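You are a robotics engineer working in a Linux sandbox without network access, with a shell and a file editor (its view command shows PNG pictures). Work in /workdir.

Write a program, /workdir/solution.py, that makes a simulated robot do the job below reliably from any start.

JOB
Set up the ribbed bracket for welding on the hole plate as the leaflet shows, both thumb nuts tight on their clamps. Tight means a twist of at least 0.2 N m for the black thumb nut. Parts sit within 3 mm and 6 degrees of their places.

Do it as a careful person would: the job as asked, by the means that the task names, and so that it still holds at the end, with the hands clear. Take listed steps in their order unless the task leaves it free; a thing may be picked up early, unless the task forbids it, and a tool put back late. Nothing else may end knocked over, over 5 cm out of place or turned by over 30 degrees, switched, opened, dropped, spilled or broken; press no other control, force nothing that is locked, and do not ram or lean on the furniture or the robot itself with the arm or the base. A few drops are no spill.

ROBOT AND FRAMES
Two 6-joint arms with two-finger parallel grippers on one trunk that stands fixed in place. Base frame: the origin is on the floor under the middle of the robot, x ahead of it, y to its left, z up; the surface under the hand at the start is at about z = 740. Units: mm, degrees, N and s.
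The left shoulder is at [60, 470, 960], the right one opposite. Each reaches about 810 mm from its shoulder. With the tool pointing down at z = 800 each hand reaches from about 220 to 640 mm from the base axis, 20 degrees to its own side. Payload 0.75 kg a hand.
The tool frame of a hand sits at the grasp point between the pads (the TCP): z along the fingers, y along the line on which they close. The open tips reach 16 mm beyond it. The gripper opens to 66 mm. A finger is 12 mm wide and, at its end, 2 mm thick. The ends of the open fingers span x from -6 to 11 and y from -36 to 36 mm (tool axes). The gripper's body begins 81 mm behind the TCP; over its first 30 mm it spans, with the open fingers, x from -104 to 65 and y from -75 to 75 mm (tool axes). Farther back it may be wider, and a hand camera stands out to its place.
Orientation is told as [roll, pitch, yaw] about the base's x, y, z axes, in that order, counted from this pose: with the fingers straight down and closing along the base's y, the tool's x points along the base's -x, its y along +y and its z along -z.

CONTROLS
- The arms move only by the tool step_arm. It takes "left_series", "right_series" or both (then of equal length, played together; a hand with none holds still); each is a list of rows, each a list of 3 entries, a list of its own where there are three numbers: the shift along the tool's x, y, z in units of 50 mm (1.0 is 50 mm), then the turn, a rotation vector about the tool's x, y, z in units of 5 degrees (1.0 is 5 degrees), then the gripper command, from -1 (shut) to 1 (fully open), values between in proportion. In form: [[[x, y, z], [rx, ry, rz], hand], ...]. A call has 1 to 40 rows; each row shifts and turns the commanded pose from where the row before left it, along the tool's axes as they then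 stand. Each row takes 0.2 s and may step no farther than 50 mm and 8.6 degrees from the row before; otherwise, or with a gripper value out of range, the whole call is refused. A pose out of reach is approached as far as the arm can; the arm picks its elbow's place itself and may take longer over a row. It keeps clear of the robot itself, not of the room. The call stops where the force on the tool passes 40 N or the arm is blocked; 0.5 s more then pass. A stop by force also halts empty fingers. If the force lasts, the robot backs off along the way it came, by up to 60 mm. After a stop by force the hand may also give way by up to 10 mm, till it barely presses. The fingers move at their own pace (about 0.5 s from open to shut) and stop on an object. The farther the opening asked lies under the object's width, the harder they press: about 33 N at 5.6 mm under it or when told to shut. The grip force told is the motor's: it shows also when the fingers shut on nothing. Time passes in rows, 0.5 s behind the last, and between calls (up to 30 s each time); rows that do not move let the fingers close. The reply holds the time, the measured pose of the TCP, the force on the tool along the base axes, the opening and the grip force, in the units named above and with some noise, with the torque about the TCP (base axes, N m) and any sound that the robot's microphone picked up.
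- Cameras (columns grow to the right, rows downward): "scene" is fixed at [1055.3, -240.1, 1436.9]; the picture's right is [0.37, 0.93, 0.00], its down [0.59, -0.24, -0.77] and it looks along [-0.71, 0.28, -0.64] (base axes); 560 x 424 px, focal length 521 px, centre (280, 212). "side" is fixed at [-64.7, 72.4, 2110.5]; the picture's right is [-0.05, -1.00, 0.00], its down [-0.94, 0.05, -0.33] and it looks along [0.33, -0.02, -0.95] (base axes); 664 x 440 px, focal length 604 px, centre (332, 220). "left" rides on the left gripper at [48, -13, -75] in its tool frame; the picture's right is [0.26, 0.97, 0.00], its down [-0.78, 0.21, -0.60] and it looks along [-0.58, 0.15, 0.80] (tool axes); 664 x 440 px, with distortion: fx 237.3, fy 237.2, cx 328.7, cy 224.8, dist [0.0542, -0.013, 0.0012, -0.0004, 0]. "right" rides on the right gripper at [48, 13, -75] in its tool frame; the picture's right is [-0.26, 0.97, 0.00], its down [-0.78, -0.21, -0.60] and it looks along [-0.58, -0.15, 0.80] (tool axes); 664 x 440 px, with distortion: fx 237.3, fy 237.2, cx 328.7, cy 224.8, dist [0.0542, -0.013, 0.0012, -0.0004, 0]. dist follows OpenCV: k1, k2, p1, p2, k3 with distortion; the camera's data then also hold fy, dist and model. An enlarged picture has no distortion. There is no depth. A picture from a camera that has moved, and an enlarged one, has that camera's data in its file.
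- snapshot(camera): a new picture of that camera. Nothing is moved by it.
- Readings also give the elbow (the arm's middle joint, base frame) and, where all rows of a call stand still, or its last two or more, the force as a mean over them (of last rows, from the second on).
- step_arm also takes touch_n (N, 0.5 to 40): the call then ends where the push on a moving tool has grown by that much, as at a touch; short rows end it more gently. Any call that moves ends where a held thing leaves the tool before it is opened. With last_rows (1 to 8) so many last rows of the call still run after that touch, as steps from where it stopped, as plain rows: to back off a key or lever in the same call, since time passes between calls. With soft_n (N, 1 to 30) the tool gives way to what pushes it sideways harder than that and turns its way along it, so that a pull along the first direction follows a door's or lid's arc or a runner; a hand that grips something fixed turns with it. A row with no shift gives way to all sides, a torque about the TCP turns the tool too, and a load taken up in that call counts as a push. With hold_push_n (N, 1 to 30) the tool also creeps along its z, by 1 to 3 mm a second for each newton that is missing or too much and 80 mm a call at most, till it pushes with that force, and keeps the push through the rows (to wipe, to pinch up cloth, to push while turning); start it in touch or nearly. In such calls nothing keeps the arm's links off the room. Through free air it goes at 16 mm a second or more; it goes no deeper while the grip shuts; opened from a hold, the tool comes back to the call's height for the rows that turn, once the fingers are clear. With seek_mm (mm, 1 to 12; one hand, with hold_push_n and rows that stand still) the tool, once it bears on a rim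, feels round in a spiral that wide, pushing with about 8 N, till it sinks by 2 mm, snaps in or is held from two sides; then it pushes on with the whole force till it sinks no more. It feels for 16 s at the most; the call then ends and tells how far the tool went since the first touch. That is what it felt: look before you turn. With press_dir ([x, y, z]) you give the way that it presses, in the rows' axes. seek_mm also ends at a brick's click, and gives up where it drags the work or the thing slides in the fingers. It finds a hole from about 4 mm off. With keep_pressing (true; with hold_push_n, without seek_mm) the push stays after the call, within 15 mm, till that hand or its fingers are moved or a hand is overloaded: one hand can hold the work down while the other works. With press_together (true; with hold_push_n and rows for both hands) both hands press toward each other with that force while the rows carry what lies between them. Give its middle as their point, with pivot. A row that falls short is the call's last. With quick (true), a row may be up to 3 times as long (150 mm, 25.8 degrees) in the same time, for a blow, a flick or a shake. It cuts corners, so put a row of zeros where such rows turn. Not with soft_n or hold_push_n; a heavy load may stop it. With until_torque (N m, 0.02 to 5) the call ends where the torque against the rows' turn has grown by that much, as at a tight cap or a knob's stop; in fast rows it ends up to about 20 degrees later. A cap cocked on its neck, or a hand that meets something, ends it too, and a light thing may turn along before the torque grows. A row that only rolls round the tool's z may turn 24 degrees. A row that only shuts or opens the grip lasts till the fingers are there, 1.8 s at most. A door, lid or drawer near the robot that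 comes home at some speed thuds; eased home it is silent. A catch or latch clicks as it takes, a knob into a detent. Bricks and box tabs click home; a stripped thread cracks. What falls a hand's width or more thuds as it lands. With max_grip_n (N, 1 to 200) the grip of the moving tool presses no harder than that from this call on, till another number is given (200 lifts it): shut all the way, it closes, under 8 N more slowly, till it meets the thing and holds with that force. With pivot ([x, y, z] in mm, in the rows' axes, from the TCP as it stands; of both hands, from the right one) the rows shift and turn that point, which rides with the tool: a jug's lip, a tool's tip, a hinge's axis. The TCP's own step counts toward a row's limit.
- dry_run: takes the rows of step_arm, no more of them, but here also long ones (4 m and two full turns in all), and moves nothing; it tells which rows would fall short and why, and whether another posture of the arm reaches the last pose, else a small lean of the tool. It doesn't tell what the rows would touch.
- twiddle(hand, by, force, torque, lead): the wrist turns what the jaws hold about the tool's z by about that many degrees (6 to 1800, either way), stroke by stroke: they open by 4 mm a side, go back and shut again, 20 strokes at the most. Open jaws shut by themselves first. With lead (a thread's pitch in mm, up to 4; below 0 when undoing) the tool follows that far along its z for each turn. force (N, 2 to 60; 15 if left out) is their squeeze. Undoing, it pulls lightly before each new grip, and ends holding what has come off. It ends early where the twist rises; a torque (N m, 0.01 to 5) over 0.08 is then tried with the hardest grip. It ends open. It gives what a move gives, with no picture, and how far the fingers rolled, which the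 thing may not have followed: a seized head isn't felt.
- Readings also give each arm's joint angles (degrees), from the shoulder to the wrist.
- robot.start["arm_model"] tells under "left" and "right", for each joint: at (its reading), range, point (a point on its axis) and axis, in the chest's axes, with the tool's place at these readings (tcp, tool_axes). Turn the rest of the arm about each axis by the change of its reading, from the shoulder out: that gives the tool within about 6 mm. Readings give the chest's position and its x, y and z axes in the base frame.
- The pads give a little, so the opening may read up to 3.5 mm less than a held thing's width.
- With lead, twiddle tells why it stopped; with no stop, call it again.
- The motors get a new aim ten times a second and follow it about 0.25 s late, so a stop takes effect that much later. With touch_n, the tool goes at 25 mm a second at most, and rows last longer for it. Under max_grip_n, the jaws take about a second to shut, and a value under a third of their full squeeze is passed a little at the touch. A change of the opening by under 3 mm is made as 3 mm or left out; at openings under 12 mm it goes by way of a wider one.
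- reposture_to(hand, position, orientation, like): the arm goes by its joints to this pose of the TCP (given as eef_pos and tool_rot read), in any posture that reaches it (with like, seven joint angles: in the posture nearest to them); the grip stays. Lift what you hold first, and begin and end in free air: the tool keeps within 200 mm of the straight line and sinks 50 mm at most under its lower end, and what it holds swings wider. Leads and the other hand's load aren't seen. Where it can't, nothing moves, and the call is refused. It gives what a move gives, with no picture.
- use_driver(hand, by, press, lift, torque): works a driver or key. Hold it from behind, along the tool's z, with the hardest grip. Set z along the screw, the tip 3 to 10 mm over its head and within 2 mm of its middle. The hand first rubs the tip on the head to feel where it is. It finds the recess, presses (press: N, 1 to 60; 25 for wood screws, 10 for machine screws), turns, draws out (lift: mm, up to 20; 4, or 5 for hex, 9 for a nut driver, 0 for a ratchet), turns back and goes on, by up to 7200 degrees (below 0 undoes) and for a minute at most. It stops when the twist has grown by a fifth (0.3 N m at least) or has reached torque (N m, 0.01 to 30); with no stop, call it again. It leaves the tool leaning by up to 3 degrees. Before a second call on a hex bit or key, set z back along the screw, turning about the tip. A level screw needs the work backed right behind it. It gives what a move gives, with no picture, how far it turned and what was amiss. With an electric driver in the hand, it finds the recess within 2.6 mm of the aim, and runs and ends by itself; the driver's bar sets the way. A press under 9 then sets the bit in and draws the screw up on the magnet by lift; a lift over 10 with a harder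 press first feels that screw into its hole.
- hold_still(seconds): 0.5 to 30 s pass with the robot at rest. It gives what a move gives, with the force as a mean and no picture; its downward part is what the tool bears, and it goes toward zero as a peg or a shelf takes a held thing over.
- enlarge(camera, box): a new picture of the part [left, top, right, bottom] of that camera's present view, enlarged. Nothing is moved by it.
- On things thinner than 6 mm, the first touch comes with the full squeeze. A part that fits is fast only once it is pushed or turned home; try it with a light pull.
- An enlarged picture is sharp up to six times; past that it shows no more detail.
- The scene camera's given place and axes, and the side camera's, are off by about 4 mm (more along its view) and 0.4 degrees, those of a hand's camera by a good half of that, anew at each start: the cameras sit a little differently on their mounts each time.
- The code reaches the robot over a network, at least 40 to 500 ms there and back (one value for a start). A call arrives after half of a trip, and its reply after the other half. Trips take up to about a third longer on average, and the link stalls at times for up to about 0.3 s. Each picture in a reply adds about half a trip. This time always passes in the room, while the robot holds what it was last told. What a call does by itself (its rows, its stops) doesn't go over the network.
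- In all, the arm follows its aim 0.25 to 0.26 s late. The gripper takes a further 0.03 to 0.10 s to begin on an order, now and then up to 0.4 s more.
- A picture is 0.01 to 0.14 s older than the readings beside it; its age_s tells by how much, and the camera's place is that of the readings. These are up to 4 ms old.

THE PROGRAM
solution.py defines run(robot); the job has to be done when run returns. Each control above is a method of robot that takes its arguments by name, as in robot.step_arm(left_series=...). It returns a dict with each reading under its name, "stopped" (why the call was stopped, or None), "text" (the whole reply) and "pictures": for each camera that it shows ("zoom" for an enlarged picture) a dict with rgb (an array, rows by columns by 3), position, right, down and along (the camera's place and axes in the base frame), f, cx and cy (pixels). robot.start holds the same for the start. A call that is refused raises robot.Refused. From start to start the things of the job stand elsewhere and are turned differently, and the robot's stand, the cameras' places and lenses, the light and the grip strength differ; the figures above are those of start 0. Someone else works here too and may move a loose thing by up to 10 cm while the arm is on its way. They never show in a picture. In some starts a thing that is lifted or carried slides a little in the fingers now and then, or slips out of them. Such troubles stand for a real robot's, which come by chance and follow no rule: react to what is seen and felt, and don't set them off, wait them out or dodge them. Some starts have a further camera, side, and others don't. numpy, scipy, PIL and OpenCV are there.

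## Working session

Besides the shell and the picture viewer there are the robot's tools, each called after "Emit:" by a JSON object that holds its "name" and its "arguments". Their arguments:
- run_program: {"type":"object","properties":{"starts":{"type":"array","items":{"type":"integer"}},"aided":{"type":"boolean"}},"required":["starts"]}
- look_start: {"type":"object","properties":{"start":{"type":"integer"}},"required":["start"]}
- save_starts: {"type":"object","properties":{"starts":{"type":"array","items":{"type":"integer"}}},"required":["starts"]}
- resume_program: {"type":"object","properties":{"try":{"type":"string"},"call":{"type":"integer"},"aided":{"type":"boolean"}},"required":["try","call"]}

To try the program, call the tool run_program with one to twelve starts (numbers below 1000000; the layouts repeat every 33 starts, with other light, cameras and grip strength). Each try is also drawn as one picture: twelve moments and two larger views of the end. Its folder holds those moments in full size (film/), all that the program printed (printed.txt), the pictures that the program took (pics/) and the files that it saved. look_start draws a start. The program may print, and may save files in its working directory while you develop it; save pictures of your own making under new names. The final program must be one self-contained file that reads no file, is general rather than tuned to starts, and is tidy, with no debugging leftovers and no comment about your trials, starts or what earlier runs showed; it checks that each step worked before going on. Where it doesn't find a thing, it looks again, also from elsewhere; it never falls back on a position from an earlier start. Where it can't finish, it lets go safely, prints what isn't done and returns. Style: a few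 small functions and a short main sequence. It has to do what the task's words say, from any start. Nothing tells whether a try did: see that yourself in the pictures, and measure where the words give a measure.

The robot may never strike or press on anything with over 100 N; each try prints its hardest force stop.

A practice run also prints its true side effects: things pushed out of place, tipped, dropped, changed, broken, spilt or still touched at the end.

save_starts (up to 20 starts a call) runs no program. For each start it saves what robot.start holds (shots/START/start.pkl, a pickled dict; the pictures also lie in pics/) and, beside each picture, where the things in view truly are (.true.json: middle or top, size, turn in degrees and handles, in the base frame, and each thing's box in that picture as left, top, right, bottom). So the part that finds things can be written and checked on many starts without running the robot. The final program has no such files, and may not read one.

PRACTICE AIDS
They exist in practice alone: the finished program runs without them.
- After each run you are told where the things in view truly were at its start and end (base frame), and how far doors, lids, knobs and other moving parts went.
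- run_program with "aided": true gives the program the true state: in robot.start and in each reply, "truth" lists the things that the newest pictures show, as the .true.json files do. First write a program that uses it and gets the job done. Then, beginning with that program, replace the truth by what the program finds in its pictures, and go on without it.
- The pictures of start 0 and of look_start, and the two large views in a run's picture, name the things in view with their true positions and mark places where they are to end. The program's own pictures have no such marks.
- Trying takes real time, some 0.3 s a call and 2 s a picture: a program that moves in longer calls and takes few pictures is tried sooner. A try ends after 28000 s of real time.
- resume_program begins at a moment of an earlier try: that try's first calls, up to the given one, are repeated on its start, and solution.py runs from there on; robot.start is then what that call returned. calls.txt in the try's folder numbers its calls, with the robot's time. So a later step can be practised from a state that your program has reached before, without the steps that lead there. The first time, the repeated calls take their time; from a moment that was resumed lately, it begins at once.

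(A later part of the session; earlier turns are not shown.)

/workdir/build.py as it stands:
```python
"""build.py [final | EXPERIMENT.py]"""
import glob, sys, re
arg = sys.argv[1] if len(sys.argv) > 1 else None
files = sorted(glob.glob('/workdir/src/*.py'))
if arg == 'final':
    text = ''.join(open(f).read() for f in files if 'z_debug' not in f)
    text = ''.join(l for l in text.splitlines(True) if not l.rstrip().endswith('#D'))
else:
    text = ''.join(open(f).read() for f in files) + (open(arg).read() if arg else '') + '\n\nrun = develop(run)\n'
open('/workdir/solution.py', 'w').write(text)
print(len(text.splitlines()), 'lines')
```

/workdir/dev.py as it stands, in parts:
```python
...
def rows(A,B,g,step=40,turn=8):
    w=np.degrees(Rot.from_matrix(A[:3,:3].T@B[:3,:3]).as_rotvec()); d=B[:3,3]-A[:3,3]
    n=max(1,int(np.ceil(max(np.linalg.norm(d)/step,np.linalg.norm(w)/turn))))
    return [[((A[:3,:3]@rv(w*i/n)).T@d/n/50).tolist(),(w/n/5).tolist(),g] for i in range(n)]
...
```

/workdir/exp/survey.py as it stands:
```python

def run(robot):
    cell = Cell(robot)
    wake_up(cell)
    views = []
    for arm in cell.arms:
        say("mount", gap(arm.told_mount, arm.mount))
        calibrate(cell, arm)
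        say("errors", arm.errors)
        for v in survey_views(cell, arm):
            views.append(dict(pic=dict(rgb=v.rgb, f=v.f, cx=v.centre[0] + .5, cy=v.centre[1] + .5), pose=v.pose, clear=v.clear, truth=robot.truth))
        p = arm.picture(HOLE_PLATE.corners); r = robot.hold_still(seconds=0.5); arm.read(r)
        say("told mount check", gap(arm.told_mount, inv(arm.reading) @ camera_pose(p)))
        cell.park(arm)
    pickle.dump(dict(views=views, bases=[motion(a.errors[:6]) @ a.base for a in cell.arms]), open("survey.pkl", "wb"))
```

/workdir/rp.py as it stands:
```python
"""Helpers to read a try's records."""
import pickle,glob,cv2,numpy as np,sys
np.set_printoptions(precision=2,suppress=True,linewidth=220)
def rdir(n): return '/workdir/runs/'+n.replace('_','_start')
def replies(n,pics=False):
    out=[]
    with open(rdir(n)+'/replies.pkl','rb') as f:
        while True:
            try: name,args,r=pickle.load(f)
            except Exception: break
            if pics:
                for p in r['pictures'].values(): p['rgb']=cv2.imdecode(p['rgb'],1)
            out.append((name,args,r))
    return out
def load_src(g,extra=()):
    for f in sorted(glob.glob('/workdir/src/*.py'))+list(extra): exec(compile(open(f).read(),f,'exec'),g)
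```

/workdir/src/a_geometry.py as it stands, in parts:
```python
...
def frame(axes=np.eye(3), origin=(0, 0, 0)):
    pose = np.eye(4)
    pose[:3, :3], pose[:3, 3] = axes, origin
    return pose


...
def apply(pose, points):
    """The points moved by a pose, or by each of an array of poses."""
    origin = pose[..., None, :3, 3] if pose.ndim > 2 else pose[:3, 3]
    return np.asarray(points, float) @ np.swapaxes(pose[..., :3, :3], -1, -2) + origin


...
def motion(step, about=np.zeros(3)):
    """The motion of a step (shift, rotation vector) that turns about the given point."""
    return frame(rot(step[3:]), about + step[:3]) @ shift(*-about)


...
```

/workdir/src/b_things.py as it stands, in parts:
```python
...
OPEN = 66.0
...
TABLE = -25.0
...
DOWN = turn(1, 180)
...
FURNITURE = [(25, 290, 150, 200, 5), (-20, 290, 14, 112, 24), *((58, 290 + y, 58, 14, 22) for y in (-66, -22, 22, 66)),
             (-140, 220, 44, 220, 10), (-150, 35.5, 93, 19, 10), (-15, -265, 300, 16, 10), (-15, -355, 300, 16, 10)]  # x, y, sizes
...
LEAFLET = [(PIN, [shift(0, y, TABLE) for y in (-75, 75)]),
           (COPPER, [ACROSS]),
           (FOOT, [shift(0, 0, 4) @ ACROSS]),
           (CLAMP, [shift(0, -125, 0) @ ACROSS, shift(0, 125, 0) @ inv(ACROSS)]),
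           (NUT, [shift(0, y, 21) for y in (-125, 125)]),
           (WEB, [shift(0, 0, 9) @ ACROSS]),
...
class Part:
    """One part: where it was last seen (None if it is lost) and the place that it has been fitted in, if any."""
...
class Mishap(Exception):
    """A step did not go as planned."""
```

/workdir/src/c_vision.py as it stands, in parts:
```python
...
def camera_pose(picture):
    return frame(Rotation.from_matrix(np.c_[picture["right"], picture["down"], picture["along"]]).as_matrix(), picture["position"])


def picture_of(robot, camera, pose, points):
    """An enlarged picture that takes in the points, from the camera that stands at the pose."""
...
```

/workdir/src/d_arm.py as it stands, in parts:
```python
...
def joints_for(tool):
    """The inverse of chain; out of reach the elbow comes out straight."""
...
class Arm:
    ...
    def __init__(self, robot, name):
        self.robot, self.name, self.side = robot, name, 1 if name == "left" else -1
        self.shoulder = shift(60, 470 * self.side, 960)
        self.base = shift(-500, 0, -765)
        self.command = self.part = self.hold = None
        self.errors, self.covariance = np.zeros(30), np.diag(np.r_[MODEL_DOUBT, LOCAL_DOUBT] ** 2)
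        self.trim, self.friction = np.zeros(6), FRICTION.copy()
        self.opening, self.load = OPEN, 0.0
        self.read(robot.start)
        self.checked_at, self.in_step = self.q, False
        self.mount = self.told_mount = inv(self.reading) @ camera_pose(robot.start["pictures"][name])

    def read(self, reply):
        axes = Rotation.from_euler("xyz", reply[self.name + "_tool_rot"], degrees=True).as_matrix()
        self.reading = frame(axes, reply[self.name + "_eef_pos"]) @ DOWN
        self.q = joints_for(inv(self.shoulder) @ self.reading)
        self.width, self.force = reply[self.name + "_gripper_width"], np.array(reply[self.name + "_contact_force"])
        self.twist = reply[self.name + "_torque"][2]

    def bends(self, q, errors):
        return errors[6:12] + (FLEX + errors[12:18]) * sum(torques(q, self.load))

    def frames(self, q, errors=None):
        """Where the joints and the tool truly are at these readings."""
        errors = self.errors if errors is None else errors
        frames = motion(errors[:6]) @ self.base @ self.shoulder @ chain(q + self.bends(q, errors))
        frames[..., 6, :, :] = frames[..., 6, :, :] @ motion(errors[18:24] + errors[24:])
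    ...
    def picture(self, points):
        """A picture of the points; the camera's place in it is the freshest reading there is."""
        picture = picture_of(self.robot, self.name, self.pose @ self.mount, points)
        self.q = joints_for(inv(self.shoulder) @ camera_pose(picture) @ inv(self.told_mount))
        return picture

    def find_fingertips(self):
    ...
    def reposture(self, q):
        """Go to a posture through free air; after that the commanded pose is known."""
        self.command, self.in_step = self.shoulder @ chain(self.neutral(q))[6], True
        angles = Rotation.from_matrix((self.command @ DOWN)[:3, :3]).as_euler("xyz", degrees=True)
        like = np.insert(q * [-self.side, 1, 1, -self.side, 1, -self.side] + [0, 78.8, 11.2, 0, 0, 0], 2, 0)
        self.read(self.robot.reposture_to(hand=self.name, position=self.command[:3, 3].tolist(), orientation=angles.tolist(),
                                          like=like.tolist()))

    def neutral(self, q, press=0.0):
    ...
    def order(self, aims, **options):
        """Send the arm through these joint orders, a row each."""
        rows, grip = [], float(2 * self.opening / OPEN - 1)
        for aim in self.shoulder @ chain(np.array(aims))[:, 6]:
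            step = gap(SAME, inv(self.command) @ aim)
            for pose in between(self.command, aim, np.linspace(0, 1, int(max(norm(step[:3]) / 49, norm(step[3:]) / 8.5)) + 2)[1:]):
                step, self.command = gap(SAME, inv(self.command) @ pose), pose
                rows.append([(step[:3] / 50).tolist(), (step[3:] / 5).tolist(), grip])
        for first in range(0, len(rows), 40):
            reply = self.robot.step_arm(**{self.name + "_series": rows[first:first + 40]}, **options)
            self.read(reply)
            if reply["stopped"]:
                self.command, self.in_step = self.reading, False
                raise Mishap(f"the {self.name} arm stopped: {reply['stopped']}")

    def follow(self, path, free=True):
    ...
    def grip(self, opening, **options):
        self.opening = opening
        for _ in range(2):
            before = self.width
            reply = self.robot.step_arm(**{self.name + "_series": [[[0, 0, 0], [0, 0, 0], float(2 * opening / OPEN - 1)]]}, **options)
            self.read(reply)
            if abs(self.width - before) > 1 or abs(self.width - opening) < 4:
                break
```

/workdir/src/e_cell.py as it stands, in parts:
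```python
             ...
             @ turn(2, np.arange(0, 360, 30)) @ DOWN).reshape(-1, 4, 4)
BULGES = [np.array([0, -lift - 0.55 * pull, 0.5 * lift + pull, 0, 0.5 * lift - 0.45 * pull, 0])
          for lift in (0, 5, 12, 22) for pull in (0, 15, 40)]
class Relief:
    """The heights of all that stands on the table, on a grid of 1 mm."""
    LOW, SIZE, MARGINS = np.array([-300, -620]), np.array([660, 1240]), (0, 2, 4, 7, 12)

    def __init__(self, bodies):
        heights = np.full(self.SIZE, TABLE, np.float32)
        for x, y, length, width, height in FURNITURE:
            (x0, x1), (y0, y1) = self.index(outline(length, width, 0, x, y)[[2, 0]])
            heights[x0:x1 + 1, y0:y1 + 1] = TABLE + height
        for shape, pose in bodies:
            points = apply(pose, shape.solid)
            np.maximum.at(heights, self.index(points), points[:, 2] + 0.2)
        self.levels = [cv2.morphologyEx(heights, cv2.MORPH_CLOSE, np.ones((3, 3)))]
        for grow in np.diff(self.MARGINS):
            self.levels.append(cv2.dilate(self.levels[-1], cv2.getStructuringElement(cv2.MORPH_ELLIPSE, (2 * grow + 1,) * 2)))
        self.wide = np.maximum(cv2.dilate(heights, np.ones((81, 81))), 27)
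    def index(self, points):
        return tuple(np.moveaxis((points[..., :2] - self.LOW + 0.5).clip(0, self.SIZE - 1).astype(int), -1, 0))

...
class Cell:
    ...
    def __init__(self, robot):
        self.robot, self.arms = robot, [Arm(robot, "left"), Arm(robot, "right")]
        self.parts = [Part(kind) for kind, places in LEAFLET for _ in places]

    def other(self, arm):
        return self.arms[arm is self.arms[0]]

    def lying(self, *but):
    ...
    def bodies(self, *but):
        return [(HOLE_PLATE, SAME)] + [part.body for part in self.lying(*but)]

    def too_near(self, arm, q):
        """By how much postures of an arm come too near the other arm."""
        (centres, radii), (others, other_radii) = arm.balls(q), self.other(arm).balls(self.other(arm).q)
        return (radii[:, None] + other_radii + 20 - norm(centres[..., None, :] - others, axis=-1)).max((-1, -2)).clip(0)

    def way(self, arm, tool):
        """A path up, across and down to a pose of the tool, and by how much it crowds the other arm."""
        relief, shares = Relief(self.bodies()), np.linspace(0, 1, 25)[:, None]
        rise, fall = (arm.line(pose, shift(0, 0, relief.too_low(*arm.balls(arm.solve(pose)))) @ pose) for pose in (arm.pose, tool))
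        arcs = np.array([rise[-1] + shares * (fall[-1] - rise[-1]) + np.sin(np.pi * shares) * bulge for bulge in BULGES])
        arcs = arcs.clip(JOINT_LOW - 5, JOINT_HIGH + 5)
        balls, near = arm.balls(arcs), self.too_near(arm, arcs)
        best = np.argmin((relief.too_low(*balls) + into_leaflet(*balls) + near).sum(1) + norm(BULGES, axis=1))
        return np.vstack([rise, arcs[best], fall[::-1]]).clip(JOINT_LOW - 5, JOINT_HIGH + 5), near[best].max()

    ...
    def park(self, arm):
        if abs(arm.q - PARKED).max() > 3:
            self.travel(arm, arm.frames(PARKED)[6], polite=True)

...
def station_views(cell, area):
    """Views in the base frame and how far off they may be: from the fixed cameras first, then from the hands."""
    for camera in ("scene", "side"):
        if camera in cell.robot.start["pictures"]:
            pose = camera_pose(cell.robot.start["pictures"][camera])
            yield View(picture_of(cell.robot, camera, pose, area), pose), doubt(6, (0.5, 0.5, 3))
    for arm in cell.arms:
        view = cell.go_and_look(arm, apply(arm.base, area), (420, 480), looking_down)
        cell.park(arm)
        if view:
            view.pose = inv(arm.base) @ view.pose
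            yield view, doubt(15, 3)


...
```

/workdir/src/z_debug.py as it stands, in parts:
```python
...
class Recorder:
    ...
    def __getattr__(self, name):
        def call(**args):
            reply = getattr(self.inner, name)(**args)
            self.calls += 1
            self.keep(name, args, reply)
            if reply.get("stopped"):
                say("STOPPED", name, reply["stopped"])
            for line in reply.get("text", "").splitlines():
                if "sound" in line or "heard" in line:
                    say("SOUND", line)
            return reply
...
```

```bash
cd /workdir; cat runs/017_start0/log.txt | cut -c1-170; python3 - <<'E'
from rp import *
R=replies('017_0'); print(R[4][2]['text'])
E
```

```text
[3 t4 cpu1] roll 0 x 60 (array([ 60., 150., 850.]), '16', "the arm would meet the robot's body")
[4 t4 cpu1] roll 0 x 120 (array([120., 150., 850.]), '16', "the arm would meet the robot's body")
[5 t4 cpu1] roll 0 x 150 (array([150., 150., 850.]), '16', "the arm would meet the robot's body")
[6 t4 cpu1] roll 0 x 165 (array([165., 150., 850.]), '16', "the arm would meet the robot's body")
[7 t4 cpu1] roll 0 x 180 (array([180., 150., 850.]), '16', "the arm would meet the robot's body")
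[8 t4 cpu1] roll 0 x 195 (array([195., 150., 800.]), '26', "the arm would meet the robot's body")
[9 t4 cpu1] roll 0 x 210 (array([210., 150., 760.]), '34', "the arm would meet the robot's body")
[10 t4 cpu1] roll 0 x 230 (array([230., 150., 760.]), '34', "the arm would meet the robot's body")
[11 t4 cpu1] roll 0 x 250 every row is in reach
[12 t4 cpu1] roll 0 x 270 every row is in reach
[13 t4 cpu1] roll 0 x 290 every row is in reach
[14 t4 cpu1] roll 0 x 310 every row is in reach
[15 t4 cpu1] roll 90 x 60 (array([ 60., 150., 845.]), '17', "the arm would meet the robot's body")
[16 t4 cpu1] roll 90 x 120 (array([120., 150., 845.]), '17', "the arm would meet the robot's body")
[17 t4 cpu1] roll 90 x 150 (array([150., 150., 845.]), '17', "the arm would meet the robot's body")
[18 t4 cpu1] roll 90 x 165 (array([165., 150., 845.]), '17', "the arm would meet the robot's body")
[19 t4 cpu1] roll 90 x 180 (array([180., 150., 845.]), '17', "the arm would meet the robot's body")
[20 t4 cpu1] roll 90 x 195 (array([195., 150., 845.]), '17', "the arm would meet the robot's body")
[21 t4 cpu1] roll 90 x 210 (array([210., 150., 845.]), '17', "the arm would meet the robot's body")
[22 t4 cpu1] roll 90 x 230 (array([230., 150., 805.]), '25', "the arm would meet the robot's body")
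[23 t4 cpu1] roll 90 x 250 (array([250., 150., 760.]), '34', "the arm would meet the robot's body")
[24 t4 cpu1] roll 90 x 270 every row is in reach
[25 t4 cpu1] roll 90 x 290 every row is in reach
[26 t4 cpu1] roll 90 x 310 every row is in reach
[27 t4 cpu1] roll 180 x 60 (array([ 60., 150., 850.]), '16', "the arm would meet the robot's body")
[28 t4 cpu1] roll 180 x 120 (array([120., 150., 850.]), '16', "the arm would meet the robot's body")
[29 t4 cpu1] roll 180 x 150 (array([150., 150., 850.]), '16', "the arm would meet the robot's body")
[30 t4 cpu1] roll 180 x 165 (array([165., 150., 850.]), '16', "the arm would meet the robot's body")
[31 t4 cpu1] roll 180 x 180 (array([180., 150., 845.]), '17', "the arm would meet the robot's body")
[32 t4 cpu1] roll 180 x 195 (array([195., 150., 805.]), '25', "the arm would meet the robot's body")
[33 t4 cpu1] roll 180 x 210 (array([210., 150., 745.]), '37', "the arm would meet the robot's body")
[34 t4 cpu1] roll 180 x 230 every row is in reach
[35 t4 cpu1] roll 180 x 250 every row is in reach
[36 t4 cpu1] roll 180 x 270 every row is in reach
[37 t4 cpu1] roll 180 x 290 every row is in reach
[38 t4 cpu1] roll 180 x 310 every row is in reach
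[39 t4 cpu1] y 0 x 200 (array([200.,   0., 790.]), '28', "the arm would meet the robot's body")
[40 t4 cpu1] y 0 x 230 (array([230.,   0., 760.]), '34', "the arm would meet the robot's body")
[41 t4 cpu1] y 300 x 200 (array([200., 300., 790.]), '28', "the arm would meet the robot's body")
[42 t4 cpu1] y 300 x 230 (array([230., 300., 760.]), '34', "the arm would meet the robot's body")
[43 t4 cpu1] y 400 x 200 (array([200., 400., 795.]), '27', "the arm would meet the robot's body")
[44 t4 cpu1] y 400 x 230 (array([230., 400., 760.]), '34', "the arm would meet the robot's body")
[45 t4 cpu1] y 470 x 200 (array([200., 470., 830.]), '20', "the arm would meet the robot's body")
[46 t4 cpu1] y 470 x 230 (array([230., 470., 785.]), '29', "the arm would meet the robot's body")
[47 t4 cpu1] y 560 x 200 (array([200., 560., 810.]), '24', "the arm would meet the robot's body")
[48 t4 cpu1] y 560 x 230 (array([230., 560., 760.]), '34', "the arm would meet the robot's body")
[49 t4 cpu1] side 750 0 (array([235., 150., 750.]), '22', "the arm would meet the robot's body")
[50 t4 cpu1] side 750 90 (array([250., 150., 750.]), '19', "the arm would meet the robot's body")
[51 t4 cpu1] side 750 180 (array([210., 150., 750.]), '27', "the arm would meet the robot's body")
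[52 t4 cpu1] side 780 0 (array([200., 150., 780.]), '29', "the arm would meet the robot's body")
[53 t4 cpu1] side 780 90 (array([230., 150., 780.]), '23', "the arm would meet the robot's body")
[54 t4 cpu1] side 780 180 (array([200., 150., 780.]), '29', "the arm would meet the robot's body")
[55 t4 cpu1] side 810 0 (array([190., 150., 810.]), '31', "the arm would meet the robot's body")
[56 t4 cpu1] side 810 90 (array([225., 150., 810.]), '24', "the arm would meet the robot's body")
[57 t4 cpu1] side 810 180 (array([190., 150., 810.]), '31', "the arm would meet the robot's body")
[61 t22 cpu1] hands tilt 20 roll 0 open 66 (array([400.,  51., 900.]), '23', 'the arm would meet the other arm') skin gap 2.82
[65 t26 cpu1] hands tilt 20 roll 0 open 17 (array([400.,  51., 900.]), '23', 'the arm would meet the other arm') skin gap 1.98
[69 t32 cpu1] hands tilt 20 roll 90 open 66 (array([400.,  15., 900.]), '31', 'the arm would meet the other arm') skin gap 1.78
[73 t36 cpu1] hands tilt 20 roll 90 open 17 (array([400.,  15., 900.]), '31', 'the arm would meet the other arm') skin gap 0.54
[77 t43 cpu1] hands tilt 20 roll 180 open 66 every row is in reach skin gap None
[81 t47 cpu1] hands tilt 20 roll 180 open 17 every row is in reach skin gap None
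[85 t54 cpu1] hands tilt 35 roll 0 open 66 every row is in reach skin gap None
[89 t58 cpu1] hands tilt 35 roll 0 open 17 every row is in reach skin gap None
[93 t63 cpu1] hands tilt 35 roll 90 open 66 every row is in reach skin gap None
[97 t67 cpu1] hands tilt 35 roll 90 open 17 every row is in reach skin gap None
[101 t74 cpu1] hands tilt 35 roll 180 open 66 every row is in reach skin gap None
[105 t78 cpu1] hands tilt 35 roll 180 open 17 every row is in reach skin gap None
[109 t84 cpu1] hands tilt 45 roll 0 open 66 every row is in reach skin gap None
[113 t88 cpu1] hands tilt 45 roll 0 open 17 every row is in reach skin gap None
[117 t93 cpu1] hands tilt 45 roll 90 open 66 every row is in reach skin gap None
[121 t97 cpu1] hands tilt 45 roll 90 open 17 every row is in reach skin gap None
[125 t104 cpu1] hands tilt 45 roll 180 open 66 every row is in reach skin gap None
[129 t108 cpu1] hands tilt 45 roll 180 open 17 every row is in reach skin gap None
[133 t115 cpu1] hands tilt 60 roll 0 open 66 every row is in reach skin gap None
[137 t119 cpu1] hands tilt 60 roll 0 open 17 every row is in reach skin gap None
[141 t126 cpu1] hands tilt 60 roll 90 open 66 every row is in reach skin gap None
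[145 t130 cpu1] hands tilt 60 roll 90 open 17 every row is in reach skin gap None
[149 t135 cpu1] hands tilt 60 roll 180 open 66 every row is in reach skin gap None
[153 t138 cpu1] hands tilt 60 roll 180 open 17 every row is in reach skin gap None
[157 t146 cpu1] hands tilt 85 roll 0 open 66 every row is in reach skin gap None
[161 t149 cpu1] hands tilt 85 roll 0 open 17 every row is in reach skin gap None
[165 t157 cpu1] hands tilt 85 roll 90 open 66 every row is in reach skin gap None
[169 t161 cpu1] hands tilt 85 roll 90 open 17 every row is in reach skin gap None
[173 t166 cpu1] hands tilt 85 roll 180 open 66 every row is in reach skin gap None
[177 t170 cpu1] hands tilt 85 roll 180 open 17 every row is in reach skin gap None
[177 t170 cpu1] end
left hand would fall short: row 16, 17, 18, 19, 20, 21, 22, 23, 24, 25, 26, 27, 28, 29, 30, 31, 32, 33, 34, 35, 36, 37, 38 (row 16: the arm would meet the robot's body; short by 3.0 mm and 0.0 degrees; no clear posture reaches the last pose from here)
```

```bash
cd /workdir; python3 - <<'E'
s=open('src/d_arm.py').read()
s=s.replace('''        self.command = self.part = self.hold = None
''','''        self.command = self.part = self.hold = self.other = None
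''')
s=s.replace('''        self.mount = self.told_mount = inv(self.reading) @ camera_pose(robot.start["pictures"][name])

    def read(self, reply):
        axes = Rotation.from_euler("xyz", reply[self.name + "_tool_rot"], degrees=True).as_matrix()
        self.reading = frame(axes, reply[self.name + "_eef_pos"]) @ DOWN
''','''        self.mount = self.told_mount = inv(self.reading) @ camera_pose(robot.start["pictures"][name])

    def call(self, control, **arguments):
        """Use one of the robot's controls and take both arms' readings from the reply."""
        reply = getattr(self.robot, control)(**arguments)
        self.read(reply)
        self.other.read(reply)
        if reply["stopped"] or "out of reach" in reply["text"]:
            self.command, self.in_step = self.reading, False
            raise Mishap(f"the {self.name} arm stopped short: {reply['stopped'] or 'out of reach'}")
        return reply

    def read(self, reply):
        axes = Rotation.from_euler("xyz", reply[self.name + "_tool_rot"], degrees=True).as_matrix()
        self.reading = frame(axes, reply[self.name + "_eef_pos"]) @ DOWN
''')
s=s.replace('''        """A picture of the points; the camera's place in it is the freshest reading there is."""
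        picture = picture_of(self.robot, self.name, self.pose @ self.mount, points)
        self.q = joints_for(inv(self.shoulder) @ camera_pose(picture) @ inv(self.told_mount))
        return picture
''','''        return picture_of(self.robot, self.name, self.pose @ self.mount, points)
''')
s=s.replace('''        self.read(self.robot.reposture_to(hand=self.name, position=self.command[:3, 3].tolist(), orientation=angles.tolist(),
                                          like=like.tolist()))
''','''        self.call("reposture_to", hand=self.name, position=self.command[:3, 3].tolist(), orientation=angles.tolist(), like=like.tolist())
''')
s=s.replace('''            reply = self.robot.step_arm(**{self.name + "_series": rows[first:first + 40]}, **options)
            self.read(reply)
            if reply["stopped"]:
                self.command, self.in_step = self.reading, False
                raise Mishap(f"the {self.name} arm stopped: {reply['stopped']}")
''','''            self.call("step_arm", **{self.name + "_series": rows[first:first + 40]}, **options)
''')
s=s.replace('''            reply = self.robot.step_arm(**{self.name + "_series": [[[0, 0, 0], [0, 0, 0], float(2 * opening / OPEN - 1)]]}, **options)
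            self.read(reply)
''','''            self.call("step_arm", **{self.name + "_series": [[[0, 0, 0], [0, 0, 0], float(2 * opening / OPEN - 1)]]}, **options)
''')
open('src/d_arm.py','w').write(s)
s=open('src/e_cell.py').read()
s=s.replace('''    LOW, SIZE, MARGINS = np.array([-300, -620]), np.array([660, 1240]), (0, 2, 4, 7, 12)

    def __init__(self, bodies):
        heights = np.full(self.SIZE, TABLE, np.float32)
        for x, y, length, width, height in FURNITURE:
''','''    LOW, SIZE, MARGINS = np.array([-460, -620]), np.array([800, 1240]), (0, 2, 4, 7, 12)

    def __init__(self, bodies, base):
        heights = np.full(self.SIZE, TABLE, np.float32)
        stand = [(*apply(base, (x, y, 0))[:2], length, width, top + base[2, 3] - TABLE) for x, y, length, width, top in ROBOT_STAND]
        for x, y, length, width, height in FURNITURE + stand:
''').replace('''BULGES =''','''ROBOT_STAND = [(0, 0, 368, 2000, 835), (60, 470, 270, 260, 870), (60, -470, 270, 260, 870)]  # base frame: x, y, sizes, top
BULGES =''',1)
s=s.replace('''        self.parts = [Part(kind) for kind, places in LEAFLET for _ in places]

    def other(self, arm):
        return self.arms[arm is self.arms[0]]
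''','''        self.arms[0].other, self.arms[1].other = self.arms[::-1]
        self.parts = [Part(kind) for kind, places in LEAFLET for _ in places]
''').replace("self.other(arm)","arm.other").replace("Relief(self.bodies())","self.relief()")
s=s.replace('''    def too_near(''','''    def relief(self, *but):
        return Relief(self.bodies(*but), motion(self.arms[0].errors[:6]) @ self.arms[0].base)

    def too_near(''',1)
open('src/e_cell.py','w').write(s)
s=open('exp/survey.py').read()
s=s[:s.index("        p = arm.picture")]+s[s.index("        cell.park(arm)"):]
open('exp/survey.py','w').write(s)
s=open('src/z_debug.py').read()
s=s.replace('''if "sound" in line or "heard" in line:''','''if "sound" in line or "heard" in line or "out of reach" in line:''')
open('src/z_debug.py','w').write(s)
E
python3 build.py exp/survey.py; python3 -c "import solution"
```

```text
1166 lines
```

Emit:
{"name": "run_program", "arguments": {"starts": [0,1,3,5,7,8,9,10,12,14], "aided": true}}

```text
start 0: the program ran to its end; ended at 127 s after 55 calls; force stops 0; side effects: none; picture: runs/018_start0/film.png
truly, at the start (base frame, mm): copper backing plate middle [326.0, -276.0, 752.0], turned -93.0 degrees; bracket foot plate middle [429.0, -237.0, 752.0], turned -91.0 degrees; bracket top plate middle [527.0, -256.0, 753.0], turned -91.0 degrees; bracket web middle [420.0, 360.0, 775.0], turned -90.0 degrees; bracket rib middle [498.0, 426.0, 770.0], turned 0.0 degrees; bracket rib middle [498.0, 382.0, 770.0], turned 0.0 degrees; bracket rib middle [498.0, 338.0, 770.0], turned 0.0 degrees; bracket rib middle [498.0, 294.0, 770.0], turned 0.0 degrees; locating pin middle [228.0, 166.0, 766.0], turned -54.0 degrees; weld boss middle [338.0, 347.0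, 750.0], turned -36.0 degrees; strap clamp middle [233.0, 288.0, 747.0], turned -76.0 degrees; locating pin middle [301.0, 48.0, 766.0], turned 130.0 degrees; weld boss middle [558.0, 50.0, 750.0], turned 126.0 degrees; strap clamp middle [270.0, 5.0, 747.0], turned 172.0 degrees; black thumb nut middle [363.0, 268.0, 748.0], turned -171.0 degrees; black thumb nut middle [298.0, -61.0, 748.0], turned -66.0 degrees
truly, at the end (base frame, mm): copper backing plate middle [326.0, -276.0, 752.0], turned -93.0 degrees; bracket foot plate middle [429.0, -237.0, 752.0], turned -91.0 degrees; bracket top plate middle [527.0, -256.0, 753.0], turned -91.0 degrees; bracket web middle [420.0, 360.0, 775.0], turned -90.0 degrees; bracket rib middle [498.0, 426.0, 770.0], turned 0.0 degrees; bracket rib middle [498.0, 382.0, 770.0], turned 0.0 degrees; bracket rib middle [498.0, 338.0, 770.0], turned 0.0 degrees; bracket rib middle [498.0, 294.0, 770.0], turned 0.0 degrees; locating pin middle [228.0, 166.0, 766.0], turned -54.0 degrees; weld boss middle [338.0, 347.0, 750.0], turned -36.0 degrees; strap clamp middle [233.0, 288.0, 747.0], turned -76.0 degrees; locating pin middle [301.0, 48.0, 766.0], turned 130.0 degrees; weld boss middle [558.0, 50.0, 750.0], turned 126.0 degrees; strap clamp middle [270.0, 5.0, 747.0], turned 172.0 degrees; black thumb nut middle [363.0, 268.0, 748.0], turned -171.0 degrees; black thumb nut middle [298.0, -61.0, 748.0], turned -66.0 degrees

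start 1: the program ran to its end; ended at 118 s after 56 calls; force stops 0; side effects: none; picture: runs/018_start1/film.png
truly, at the start (base frame, mm): copper backing plate middle [388.0, -476.0, 752.0], turned -81.0 degrees; bracket foot plate middle [523.0, -470.0, 752.0], turned -92.0 degrees; bracket top plate middle [724.0, -443.0, 743.0], turned -72.0 degrees; bracket web middle [520.0, 160.0, 775.0], turned -90.0 degrees; bracket rib middle [598.0, 226.0, 770.0], turned 0.0 degrees; bracket rib middle [598.0, 182.0, 770.0], turned 0.0 degrees; bracket rib middle [598.0, 138.0, 770.0], turned 0.0 degrees; bracket rib middle [598.0, 94.0, 770.0], turned 0.0 degrees; locating pin middle [310.0, 25.0, 766.0], turned -117.0 degrees; weld boss middle [548.0, 269.0, 750.0], turned 24.0 degrees; strap clamp middle [360.0, -190.0, 747.0], turned 128.0 degrees; locating pin middle [472.0, 66.0, 766.0], turned 62.0 degrees; weld boss middle [471.0, 226.0, 751.0], turned 86.0 degrees; strap clamp middle [322.0, 176.0, 747.0], turned 83.0 degrees; black thumb nut middle [638.0, -38.0, 748.0], turned -174.0 degrees; black thumb nut middle [362.0, -39.0, 748.0], turned -129.0 degrees
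truly, at the end (base frame, mm): copper backing plate middle [388.0, -476.0, 752.0], turned -81.0 degrees; bracket foot plate middle [523.0, -470.0, 752.0], turned -92.0 degrees; bracket top plate middle [724.0, -443.0, 743.0], turned -72.0 degrees; bracket web middle [520.0, 160.0, 775.0], turned -90.0 degrees; bracket rib middle [598.0, 226.0, 770.0], turned 0.0 degrees; bracket rib middle [598.0, 182.0, 770.0], turned 0.0 degrees; bracket rib middle [598.0, 138.0, 770.0], turned 0.0 degrees; bracket rib middle [598.0, 94.0, 770.0], turned 0.0 degrees; locating pin middle [310.0, 25.0, 766.0], turned -117.0 degrees; weld boss middle [548.0, 269.0, 750.0], turned 24.0 degrees; strap clamp middle [360.0, -190.0, 747.0], turned 128.0 degrees; locating pin middle [472.0, 66.0, 766.0], turned 62.0 degrees; weld boss middle [471.0, 226.0, 751.0], turned 86.0 degrees; strap clamp middle [322.0, 176.0, 747.0], turned 83.0 degrees; black thumb nut middle [638.0, -38.0, 748.0], turned -174.0 degrees; black thumb nut middle [362.0, -39.0, 748.0], turned -129.0 degrees

start 3: the program ran to its end; ended at 119 s after 55 calls; force stops 0; side effects: none; picture: runs/018_start3/film.png
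truly, at the start (base frame, mm): copper backing plate middle [331.0, -320.0, 752.0], turned -96.0 degrees; bracket foot plate middle [484.0, -256.0, 752.0], turned -94.0 degrees; bracket top plate middle [592.0, -234.0, 752.0], turned -96.0 degrees; bracket web middle [470.0, 310.0, 775.0], turned -90.0 degrees; bracket rib middle [548.0, 376.0, 770.0], turned 0.0 degrees; bracket rib middle [548.0, 332.0, 770.0], turned 0.0 degrees; bracket rib middle [548.0, 288.0, 770.0], turned 0.0 degrees; bracket rib middle [548.0, 244.0, 770.0], turned 0.0 degrees; locating pin middle [623.0, 482.0, 766.0], turned 109.0 degrees; weld boss middle [628.0, 187.0, 750.0], turned -90.0 degrees; strap clamp middle [285.0, 173.0, 747.0], turned 71.0 degrees; locating pin middle [262.0, 273.0, 766.0], turned 109.0 degrees; weld boss middle [297.0, -11.0, 750.0], turned 170.0 degrees; strap clamp middle [336.0, -149.0, 747.0], turned 131.0 degrees; black thumb nut middle [611.0, -107.0, 748.0], turned 95.0 degrees; black thumb nut middle [606.0, 110.0, 748.0], turned 99.0 degrees
truly, at the end (base frame, mm): copper backing plate middle [331.0, -320.0, 752.0], turned -96.0 degrees; bracket foot plate middle [484.0, -256.0, 752.0], turned -94.0 degrees; bracket top plate middle [592.0, -234.0, 752.0], turned -96.0 degrees; bracket web middle [470.0, 310.0, 775.0], turned -90.0 degrees; bracket rib middle [548.0, 376.0, 770.0], turned 0.0 degrees; bracket rib middle [548.0, 332.0, 770.0], turned 0.0 degrees; bracket rib middle [548.0, 288.0, 770.0], turned 0.0 degrees; bracket rib middle [548.0, 244.0, 770.0], turned 0.0 degrees; locating pin middle [623.0, 482.0, 766.0], turned 109.0 degrees; weld boss middle [628.0, 187.0, 750.0], turned -90.0 degrees; strap clamp middle [285.0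, 173.0, 747.0], turned 71.0 degrees; locating pin middle [262.0, 273.0, 766.0], turned 109.0 degrees; weld boss middle [297.0, -11.0, 750.0], turned 170.0 degrees; strap clamp middle [336.0, -149.0, 747.0], turned 131.0 degrees; black thumb nut middle [611.0, -107.0, 748.0], turned 95.0 degrees; black thumb nut middle [606.0, 110.0, 748.0], turned 99.0 degrees

start 5: the program ran to its end; ended at 140 s after 56 calls; force stops 0; side effects: none; picture: runs/018_start5/film.png
truly, at the start (base frame, mm): copper backing plate middle [336.0, -239.0, 752.0], turned -92.0 degrees; bracket foot plate middle [426.0, -238.0, 752.0], turned -85.0 degrees; bracket top plate middle [515.0, -240.0, 753.0], turned -90.0 degrees; bracket web middle [420.0, 360.0, 775.0], turned -90.0 degrees; bracket rib middle [498.0, 426.0, 770.0], turned 0.0 degrees; bracket rib middle [498.0, 382.0, 770.0], turned 0.0 degrees; bracket rib middle [498.0, 338.0, 770.0], turned 0.0 degrees; bracket rib middle [498.0, 294.0, 770.0], turned 0.0 degrees; locating pin middle [633.0, 345.0, 766.0], turned -119.0 degrees; weld boss middle [598.0, 131.0, 750.0], turned -139.0 degrees; strap clamp middle [268.0, -120.0, 747.0], turned 115.0 degrees; locating pin middle [502.0, 515.0, 766.0], turned 36.0 degrees; weld boss middle [527.0, 250.0, 750.0], turned 20.0 degrees; strap clamp middle [323.0, 165.0, 751.0], turned -117.0 degrees; black thumb nut middle [559.0, 59.0, 748.0], turned -84.0 degrees; black thumb nut middle [583.0, -155.0, 748.0], turned -37.0 degrees
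truly, at the end (base frame, mm): copper backing plate middle [336.0, -239.0, 752.0], turned -92.0 degrees; bracket foot plate middle [426.0, -238.0, 752.0], turned -85.0 degrees; bracket top plate middle [515.0, -240.0, 753.0], turned -90.0 degrees; bracket web middle [420.0, 360.0, 775.0], turned -90.0 degrees; bracket rib middle [498.0, 426.0, 770.0], turned 0.0 degrees; bracket rib middle [498.0, 382.0, 770.0], turned 0.0 degrees; bracket rib middle [498.0, 338.0, 770.0], turned 0.0 degrees; bracket rib middle [498.0, 294.0, 770.0], turned 0.0 degrees; locating pin middle [633.0, 345.0, 766.0], turned -119.0 degrees; weld boss middle [598.0, 131.0, 750.0], turned -139.0 degrees; strap clamp middle [268.0, -120.0, 747.0], turned 115.0 degrees; locating pin middle [502.0, 515.0, 766.0], turned 36.0 degrees; weld boss middle [527.0, 250.0, 750.0], turned 20.0 degrees; strap clamp middle [323.0, 165.0, 751.0], turned -117.0 degrees; black thumb nut middle [559.0, 59.0, 748.0], turned -84.0 degrees; black thumb nut middle [583.0, -155.0, 748.0], turned -37.0 degrees

start 7: the program ran to its end; ended at 127 s after 55 calls; force stops 0; side effects: none; picture: runs/018_start7/film.png
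truly, at the start (base frame, mm): copper backing plate middle [335.0, -240.0, 752.0], turned -90.0 degrees; bracket foot plate middle [423.0, -211.0, 752.0], turned -87.0 degrees; bracket top plate middle [546.0, -219.0, 753.0], turned -85.0 degrees; bracket web middle [420.0, 360.0, 775.0], turned -90.0 degrees; bracket rib middle [498.0, 426.0, 770.0], turned 0.0 degrees; bracket rib middle [498.0, 382.0, 770.0], turned 0.0 degrees; bracket rib middle [498.0, 338.0, 770.0], turned 0.0 degrees; bracket rib middle [498.0, 294.0, 770.0], turned 0.0 degrees; locating pin middle [520.0, 203.0, 766.0], turned -7.0 degrees; weld boss middle [664.0, 305.0, 750.0], turned 49.0 degrees; strap clamp middle [256.0, 265.0, 751.0], turned 134.0 degrees; locating pin middle [349.0, 241.0, 766.0], turned -149.0 degrees; weld boss middle [335.0, 428.0, 750.0], turned -37.0 degrees; strap clamp middle [308.0, 1.0, 747.0], turned 166.0 degrees; black thumb nut middle [228.0, -55.0, 748.0], turned 79.0 degrees; black thumb nut middle [329.0, -54.0, 748.0], turned -127.0 degrees
truly, at the end (base frame, mm): copper backing plate middle [335.0, -240.0, 752.0], turned -90.0 degrees; bracket foot plate middle [423.0, -211.0, 752.0], turned -87.0 degrees; bracket top plate middle [546.0, -219.0, 753.0], turned -85.0 degrees; bracket web middle [420.0, 360.0, 775.0], turned -90.0 degrees; bracket rib middle [498.0, 426.0, 770.0], turned 0.0 degrees; bracket rib middle [498.0, 382.0, 770.0], turned 0.0 degrees; bracket rib middle [498.0, 338.0, 770.0], turned 0.0 degrees; bracket rib middle [498.0, 294.0, 770.0], turned 0.0 degrees; locating pin middle [520.0, 203.0, 766.0], turned -7.0 degrees; weld boss middle [664.0, 305.0, 750.0], turned 49.0 degrees; strap clamp middle [256.0, 265.0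, 751.0], turned 134.0 degrees; locating pin middle [349.0, 241.0, 766.0], turned -149.0 degrees; weld boss middle [335.0, 428.0, 750.0], turned -37.0 degrees; strap clamp middle [308.0, 1.0, 747.0], turned 166.0 degrees; black thumb nut middle [228.0, -55.0, 748.0], turned 79.0 degrees; black thumb nut middle [329.0, -54.0, 748.0], turned -127.0 degrees

start 8: the program ran to its end; ended at 108 s after 55 calls; force stops 0; side effects: none; picture: runs/018_start8/film.png
truly, at the start (base frame, mm): copper backing plate middle [403.0, -237.0, 752.0], turned -90.0 degrees; bracket foot plate middle [513.0, -241.0, 752.0], turned -92.0 degrees; bracket top plate middle [626.0, -258.0, 753.0], turned -86.0 degrees; bracket web middle [520.0, 360.0, 775.0], turned -90.0 degrees; bracket rib middle [598.0, 426.0, 770.0], turned 0.0 degrees; bracket rib middle [598.0, 382.0, 770.0], turned 0.0 degrees; bracket rib middle [598.0, 338.0, 770.0], turned 0.0 degrees; bracket rib middle [598.0, 294.0, 770.0], turned 0.0 degrees; locating pin middle [452.0, 354.0, 766.0], turned 115.0 degrees; weld boss middle [544.0, 236.0, 750.0], turned 39.0 degrees; strap clamp middle [453.0, 282.0, 747.0], turned -54.0 degrees; locating pin middle [724.0, 462.0, 766.0], turned -120.0 degrees; weld boss middle [601.0, 263.0, 755.0], turned 170.0 degrees; strap clamp middle [346.0, 39.0, 747.0], turned 110.0 degrees; black thumb nut middle [431.0, -40.0, 748.0], turned 52.0 degrees; black thumb nut middle [348.0, 171.0, 748.0], turned 149.0 degrees
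truly, at the end (base frame, mm): copper backing plate middle [403.0, -237.0, 752.0], turned -90.0 degrees; bracket foot plate middle [513.0, -241.0, 752.0], turned -92.0 degrees; bracket top plate middle [626.0, -258.0, 753.0], turned -86.0 degrees; bracket web middle [520.0, 360.0, 775.0], turned -90.0 degrees; bracket rib middle [598.0, 426.0, 770.0], turned 0.0 degrees; bracket rib middle [598.0, 382.0, 770.0], turned 0.0 degrees; bracket rib middle [598.0, 338.0, 770.0], turned 0.0 degrees; bracket rib middle [598.0, 294.0, 770.0], turned 0.0 degrees; locating pin middle [452.0, 354.0, 766.0], turned 115.0 degrees; weld boss middle [544.0, 236.0, 750.0], turned 39.0 degrees; strap clamp middle [453.0, 282.0, 747.0], turned -54.0 degrees; locating pin middle [724.0, 462.0, 766.0], turned -120.0 degrees; weld boss middle [601.0, 263.0, 755.0], turned 170.0 degrees; strap clamp middle [346.0, 39.0, 747.0], turned 110.0 degrees; black thumb nut middle [431.0, -40.0, 748.0], turned 52.0 degrees; black thumb nut middle [348.0, 171.0, 748.0], turned 149.0 degrees

start 9: the program ran to its end; ended at 114 s after 56 calls; force stops 0; side effects: none; picture: runs/018_start9/film.png
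truly, at the start (base frame, mm): copper backing plate middle [293.0, -209.0, 752.0], turned -93.0 degrees; bracket foot plate middle [428.0, -243.0, 752.0], turned -93.0 degrees; bracket top plate middle [515.0, -240.0, 753.0], turned -90.0 degrees; bracket web middle [420.0, 360.0, 775.0], turned -90.0 degrees; bracket rib middle [498.0, 426.0, 770.0], turned 0.0 degrees; bracket rib middle [498.0, 382.0, 770.0], turned 0.0 degrees; bracket rib middle [498.0, 338.0, 770.0], turned 0.0 degrees; bracket rib middle [498.0, 294.0, 770.0], turned 0.0 degrees; locating pin middle [586.0, 113.0, 766.0], turned 171.0 degrees; weld boss middle [600.0, 342.0, 750.0], turned 72.0 degrees; strap clamp middle [565.0, 5.0, 747.0], turned 36.0 degrees; locating pin middle [239.0, 335.0, 766.0], turned 94.0 degrees; weld boss middle [623.0, 397.0, 750.0], turned 61.0 degrees; strap clamp middle [339.0, 315.0, 751.0], turned 50.0 degrees; black thumb nut middle [300.0, 20.0, 748.0], turned 98.0 degrees; black thumb nut middle [265.0, -53.0, 748.0], turned -97.0 degrees
truly, at the end (base frame, mm): copper backing plate middle [293.0, -209.0, 752.0], turned -93.0 degrees; bracket foot plate middle [428.0, -243.0, 752.0], turned -93.0 degrees; bracket top plate middle [515.0, -240.0, 753.0], turned -90.0 degrees; bracket web middle [420.0, 360.0, 775.0], turned -90.0 degrees; bracket rib middle [498.0, 426.0, 770.0], turned 0.0 degrees; bracket rib middle [498.0, 382.0, 770.0], turned 0.0 degrees; bracket rib middle [498.0, 338.0, 770.0], turned 0.0 degrees; bracket rib middle [498.0, 294.0, 770.0], turned 0.0 degrees; locating pin middle [586.0, 113.0, 766.0], turned 171.0 degrees; weld boss middle [600.0, 342.0, 750.0], turned 72.0 degrees; strap clamp middle [565.0, 5.0, 747.0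], turned 36.0 degrees; locating pin middle [239.0, 335.0, 766.0], turned 94.0 degrees; weld boss middle [623.0, 397.0, 750.0], turned 61.0 degrees; strap clamp middle [339.0, 315.0, 751.0], turned 50.0 degrees; black thumb nut middle [300.0, 20.0, 748.0], turned 98.0 degrees; black thumb nut middle [265.0, -53.0, 748.0], turned -97.0 degrees

start 10: the program ran to its end; ended at 117 s after 55 calls; force stops 0; side effects: none; picture: runs/018_start10/film.png
truly, at the start (base frame, mm): copper backing plate middle [385.0, -290.0, 752.0], turned -90.0 degrees; bracket foot plate middle [464.0, -291.0, 752.0], turned -91.0 degrees; bracket top plate middle [563.0, -231.0, 752.0], turned -91.0 degrees; bracket web middle [470.0, 310.0, 775.0], turned -90.0 degrees; bracket rib middle [548.0, 376.0, 770.0], turned 0.0 degrees; bracket rib middle [548.0, 332.0, 770.0], turned 0.0 degrees; bracket rib middle [548.0, 288.0, 770.0], turned 0.0 degrees; bracket rib middle [548.0, 244.0, 770.0], turned 0.0 degrees; locating pin middle [338.0, 0.0, 766.0], turned -172.0 degrees; weld boss middle [684.0, 294.0, 750.0], turned 129.0 degrees; strap clamp middle [284.0, 134.0, 747.0], turned 76.0 degrees; locating pin middle [303.0, 390.0, 766.0], turned 1.0 degrees; weld boss middle [402.0, 208.0, 751.0], turned -87.0 degrees; strap clamp middle [274.0, 219.0, 747.0], turned -152.0 degrees; black thumb nut middle [305.0, -98.0, 748.0], turned -73.0 degrees; black thumb nut middle [374.0, -44.0, 748.0], turned -26.0 degrees
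truly, at the end (base frame, mm): copper backing plate middle [385.0, -290.0, 752.0], turned -90.0 degrees; bracket foot plate middle [464.0, -291.0, 752.0], turned -91.0 degrees; bracket top plate middle [563.0, -231.0, 752.0], turned -91.0 degrees; bracket web middle [470.0, 310.0, 775.0], turned -90.0 degrees; bracket rib middle [548.0, 376.0, 770.0], turned 0.0 degrees; bracket rib middle [548.0, 332.0, 770.0], turned 0.0 degrees; bracket rib middle [548.0, 288.0, 770.0], turned 0.0 degrees; bracket rib middle [548.0, 244.0, 770.0], turned 0.0 degrees; locating pin middle [338.0, 0.0, 766.0], turned -172.0 degrees; weld boss middle [684.0, 294.0, 750.0], turned 129.0 degrees; strap clamp middle [284.0, 134.0, 747.0], turned 76.0 degrees; locating pin middle [303.0, 390.0, 766.0], turned 1.0 degrees; weld boss middle [402.0, 208.0, 751.0], turned -87.0 degrees; strap clamp middle [274.0, 219.0, 747.0], turned -152.0 degrees; black thumb nut middle [305.0, -98.0, 748.0], turned -73.0 degrees; black thumb nut middle [374.0, -44.0, 748.0], turned -26.0 degrees

start 12: the program ran to its end; ended at 134 s after 56 calls; force stops 0; side effects: none; picture: runs/018_start12/film.png
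truly, at the start (base frame, mm): copper backing plate middle [374.0, -287.0, 752.0], turned -87.0 degrees; bracket foot plate middle [484.0, -322.0, 752.0], turned -95.0 degrees; bracket top plate middle [577.0, -219.0, 751.0], turned -95.0 degrees; bracket web middle [470.0, 310.0, 775.0], turned -90.0 degrees; bracket rib middle [548.0, 376.0, 770.0], turned 0.0 degrees; bracket rib middle [548.0, 332.0, 770.0], turned 0.0 degrees; bracket rib middle [548.0, 288.0, 770.0], turned 0.0 degrees; bracket rib middle [548.0, 244.0, 770.0], turned 0.0 degrees; locating pin middle [305.0, 412.0, 766.0], turned 138.0 degrees; weld boss middle [297.0, 179.0, 750.0], turned -21.0 degrees; strap clamp middle [336.0, -115.0, 747.0], turned 14.0 degrees; locating pin middle [380.0, 327.0, 766.0], turned -8.0 degrees; weld boss middle [605.0, 123.0, 750.0], turned 120.0 degrees; strap clamp middle [351.0, -40.0, 747.0], turned 33.0 degrees; black thumb nut middle [407.0, 205.0, 748.0], turned -169.0 degrees; black thumb nut middle [295.0, -293.0, 748.0], turned 23.0 degrees
truly, at the end (base frame, mm): copper backing plate middle [374.0, -287.0, 752.0], turned -87.0 degrees; bracket foot plate middle [484.0, -322.0, 752.0], turned -95.0 degrees; bracket top plate middle [577.0, -219.0, 751.0], turned -95.0 degrees; bracket web middle [470.0, 310.0, 775.0], turned -90.0 degrees; bracket rib middle [548.0, 376.0, 770.0], turned 0.0 degrees; bracket rib middle [548.0, 332.0, 770.0], turned 0.0 degrees; bracket rib middle [548.0, 288.0, 770.0], turned 0.0 degrees; bracket rib middle [548.0, 244.0, 770.0], turned 0.0 degrees; locating pin middle [305.0, 412.0, 766.0], turned 138.0 degrees; weld boss middle [297.0, 179.0, 750.0], turned -21.0 degrees; strap clamp middle [336.0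, -115.0, 747.0], turned 14.0 degrees; locating pin middle [380.0, 327.0, 766.0], turned -8.0 degrees; weld boss middle [605.0, 123.0, 750.0], turned 120.0 degrees; strap clamp middle [351.0, -40.0, 747.0], turned 33.0 degrees; black thumb nut middle [407.0, 205.0, 748.0], turned -169.0 degrees; black thumb nut middle [295.0, -293.0, 748.0], turned 23.0 degrees

start 14: the program ran to its end; ended at 119 s after 55 calls; force stops 0; side effects: none; picture: runs/018_start14/film.png
truly, at the start (base frame, mm): copper backing plate middle [485.0, -240.0, 752.0], turned -90.0 degrees; bracket foot plate middle [560.0, -238.0, 752.0], turned -91.0 degrees; bracket top plate middle [713.0, -169.0, 751.0], turned -90.0 degrees; bracket web middle [570.0, 360.0, 775.0], turned -90.0 degrees; bracket rib middle [648.0, 426.0, 770.0], turned 0.0 degrees; bracket rib middle [648.0, 382.0, 770.0], turned 0.0 degrees; bracket rib middle [648.0, 338.0, 770.0], turned 0.0 degrees; bracket rib middle [648.0, 294.0, 770.0], turned 0.0 degrees; locating pin middle [452.0, 440.0, 766.0], turned 10.0 degrees; weld boss middle [608.0, 240.0, 750.0], turned -80.0 degrees; strap clamp middle [449.0, -17.0, 747.0], turned 68.0 degrees; locating pin middle [494.0, 115.0, 766.0], turned 151.0 degrees; weld boss middle [651.0, -119.0, 750.0], turned -10.0 degrees; strap clamp middle [376.0, -177.0, 747.0], turned 137.0 degrees; black thumb nut middle [705.0, 256.0, 748.0], turned 68.0 degrees; black thumb nut middle [442.0, -94.0, 748.0], turned 171.0 degrees
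truly, at the end (base frame, mm): copper backing plate middle [485.0, -240.0, 752.0], turned -90.0 degrees; bracket foot plate middle [560.0, -238.0, 752.0], turned -91.0 degrees; bracket top plate middle [713.0, -169.0, 751.0], turned -90.0 degrees; bracket web middle [570.0, 360.0, 775.0], turned -90.0 degrees; bracket rib middle [648.0, 426.0, 770.0], turned 0.0 degrees; bracket rib middle [648.0, 382.0, 770.0], turned 0.0 degrees; bracket rib middle [648.0, 338.0, 770.0], turned 0.0 degrees; bracket rib middle [648.0, 294.0, 770.0], turned 0.0 degrees; locating pin middle [452.0, 440.0, 766.0], turned 10.0 degrees; weld boss middle [608.0, 240.0, 750.0], turned -80.0 degrees; strap clamp middle [449.0, -17.0, 747.0], turned 68.0 degrees; locating pin middle [494.0, 115.0, 766.0], turned 151.0 degrees; weld boss middle [651.0, -119.0, 750.0], turned -10.0 degrees; strap clamp middle [376.0, -177.0, 747.0], turned 137.0 degrees; black thumb nut middle [705.0, 256.0, 748.0], turned 68.0 degrees; black thumb nut middle [442.0, -94.0, 748.0], turned 171.0 degrees
```

```bash
cd /workdir; for d in runs/018*; do echo $d $(grep -c register $d/log.txt) $(grep -E "register|station|fingertips" $d/log.txt | awk '{for(i=1;i<=NF;i++) if($i=="score") printf "%s ", $(i+1)}'); grep -E "SOUND|STOP|Error|Mishap" $d/log.txt; done
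```

```text
runs/018_start0 12 0.91 0.87 0.64 0.66 0.68 0.66 0.68 0.70 0.68 0.61 0.60 0.54 0.63 0.59 0.57
runs/018_start1 12 0.94 0.88 0.70 0.67 0.66 0.66 0.70 0.71 0.69 0.60 0.63 0.64 0.65 0.63 0.61
runs/018_start10 12 0.93 0.84 0.57 0.67 0.73 0.75 0.78 0.77 0.77 0.69 0.74 0.77 0.82 0.77 0.77
runs/018_start12 12 0.95 0.81 0.33 0.68 0.63 0.66 0.65 0.66 0.69 0.67 0.63 0.64 0.63 0.68 0.67 0.66
runs/018_start14 12 0.94 0.90 0.63 0.69 0.67 0.75 0.82 0.78 0.76 0.68 0.73 0.76 0.80 0.79 0.78
runs/018_start3 12 0.92 0.83 0.73 0.63 0.58 0.53 0.53 0.63 0.57 0.57 0.55 0.54 0.55 0.58 0.54
runs/018_start5 12 0.94 0.82 0.38 0.75 0.67 0.67 0.70 0.75 0.74 0.72 0.66 0.67 0.69 0.74 0.69 0.67
runs/018_start7 12 0.94 0.87 0.71 0.62 0.59 0.56 0.54 0.60 0.58 0.69 0.71 0.73 0.78 0.76 0.74
runs/018_start8 12 0.92 0.81 0.67 0.65 0.66 0.65 0.73 0.72 0.70 0.69 0.69 0.70 0.74 0.73 0.72
runs/018_start9 12 0.89 0.85 0.39 0.78 0.67 0.67 0.64 0.67 0.69 0.65 0.66 0.69 0.71 0.76 0.72 0.72
```

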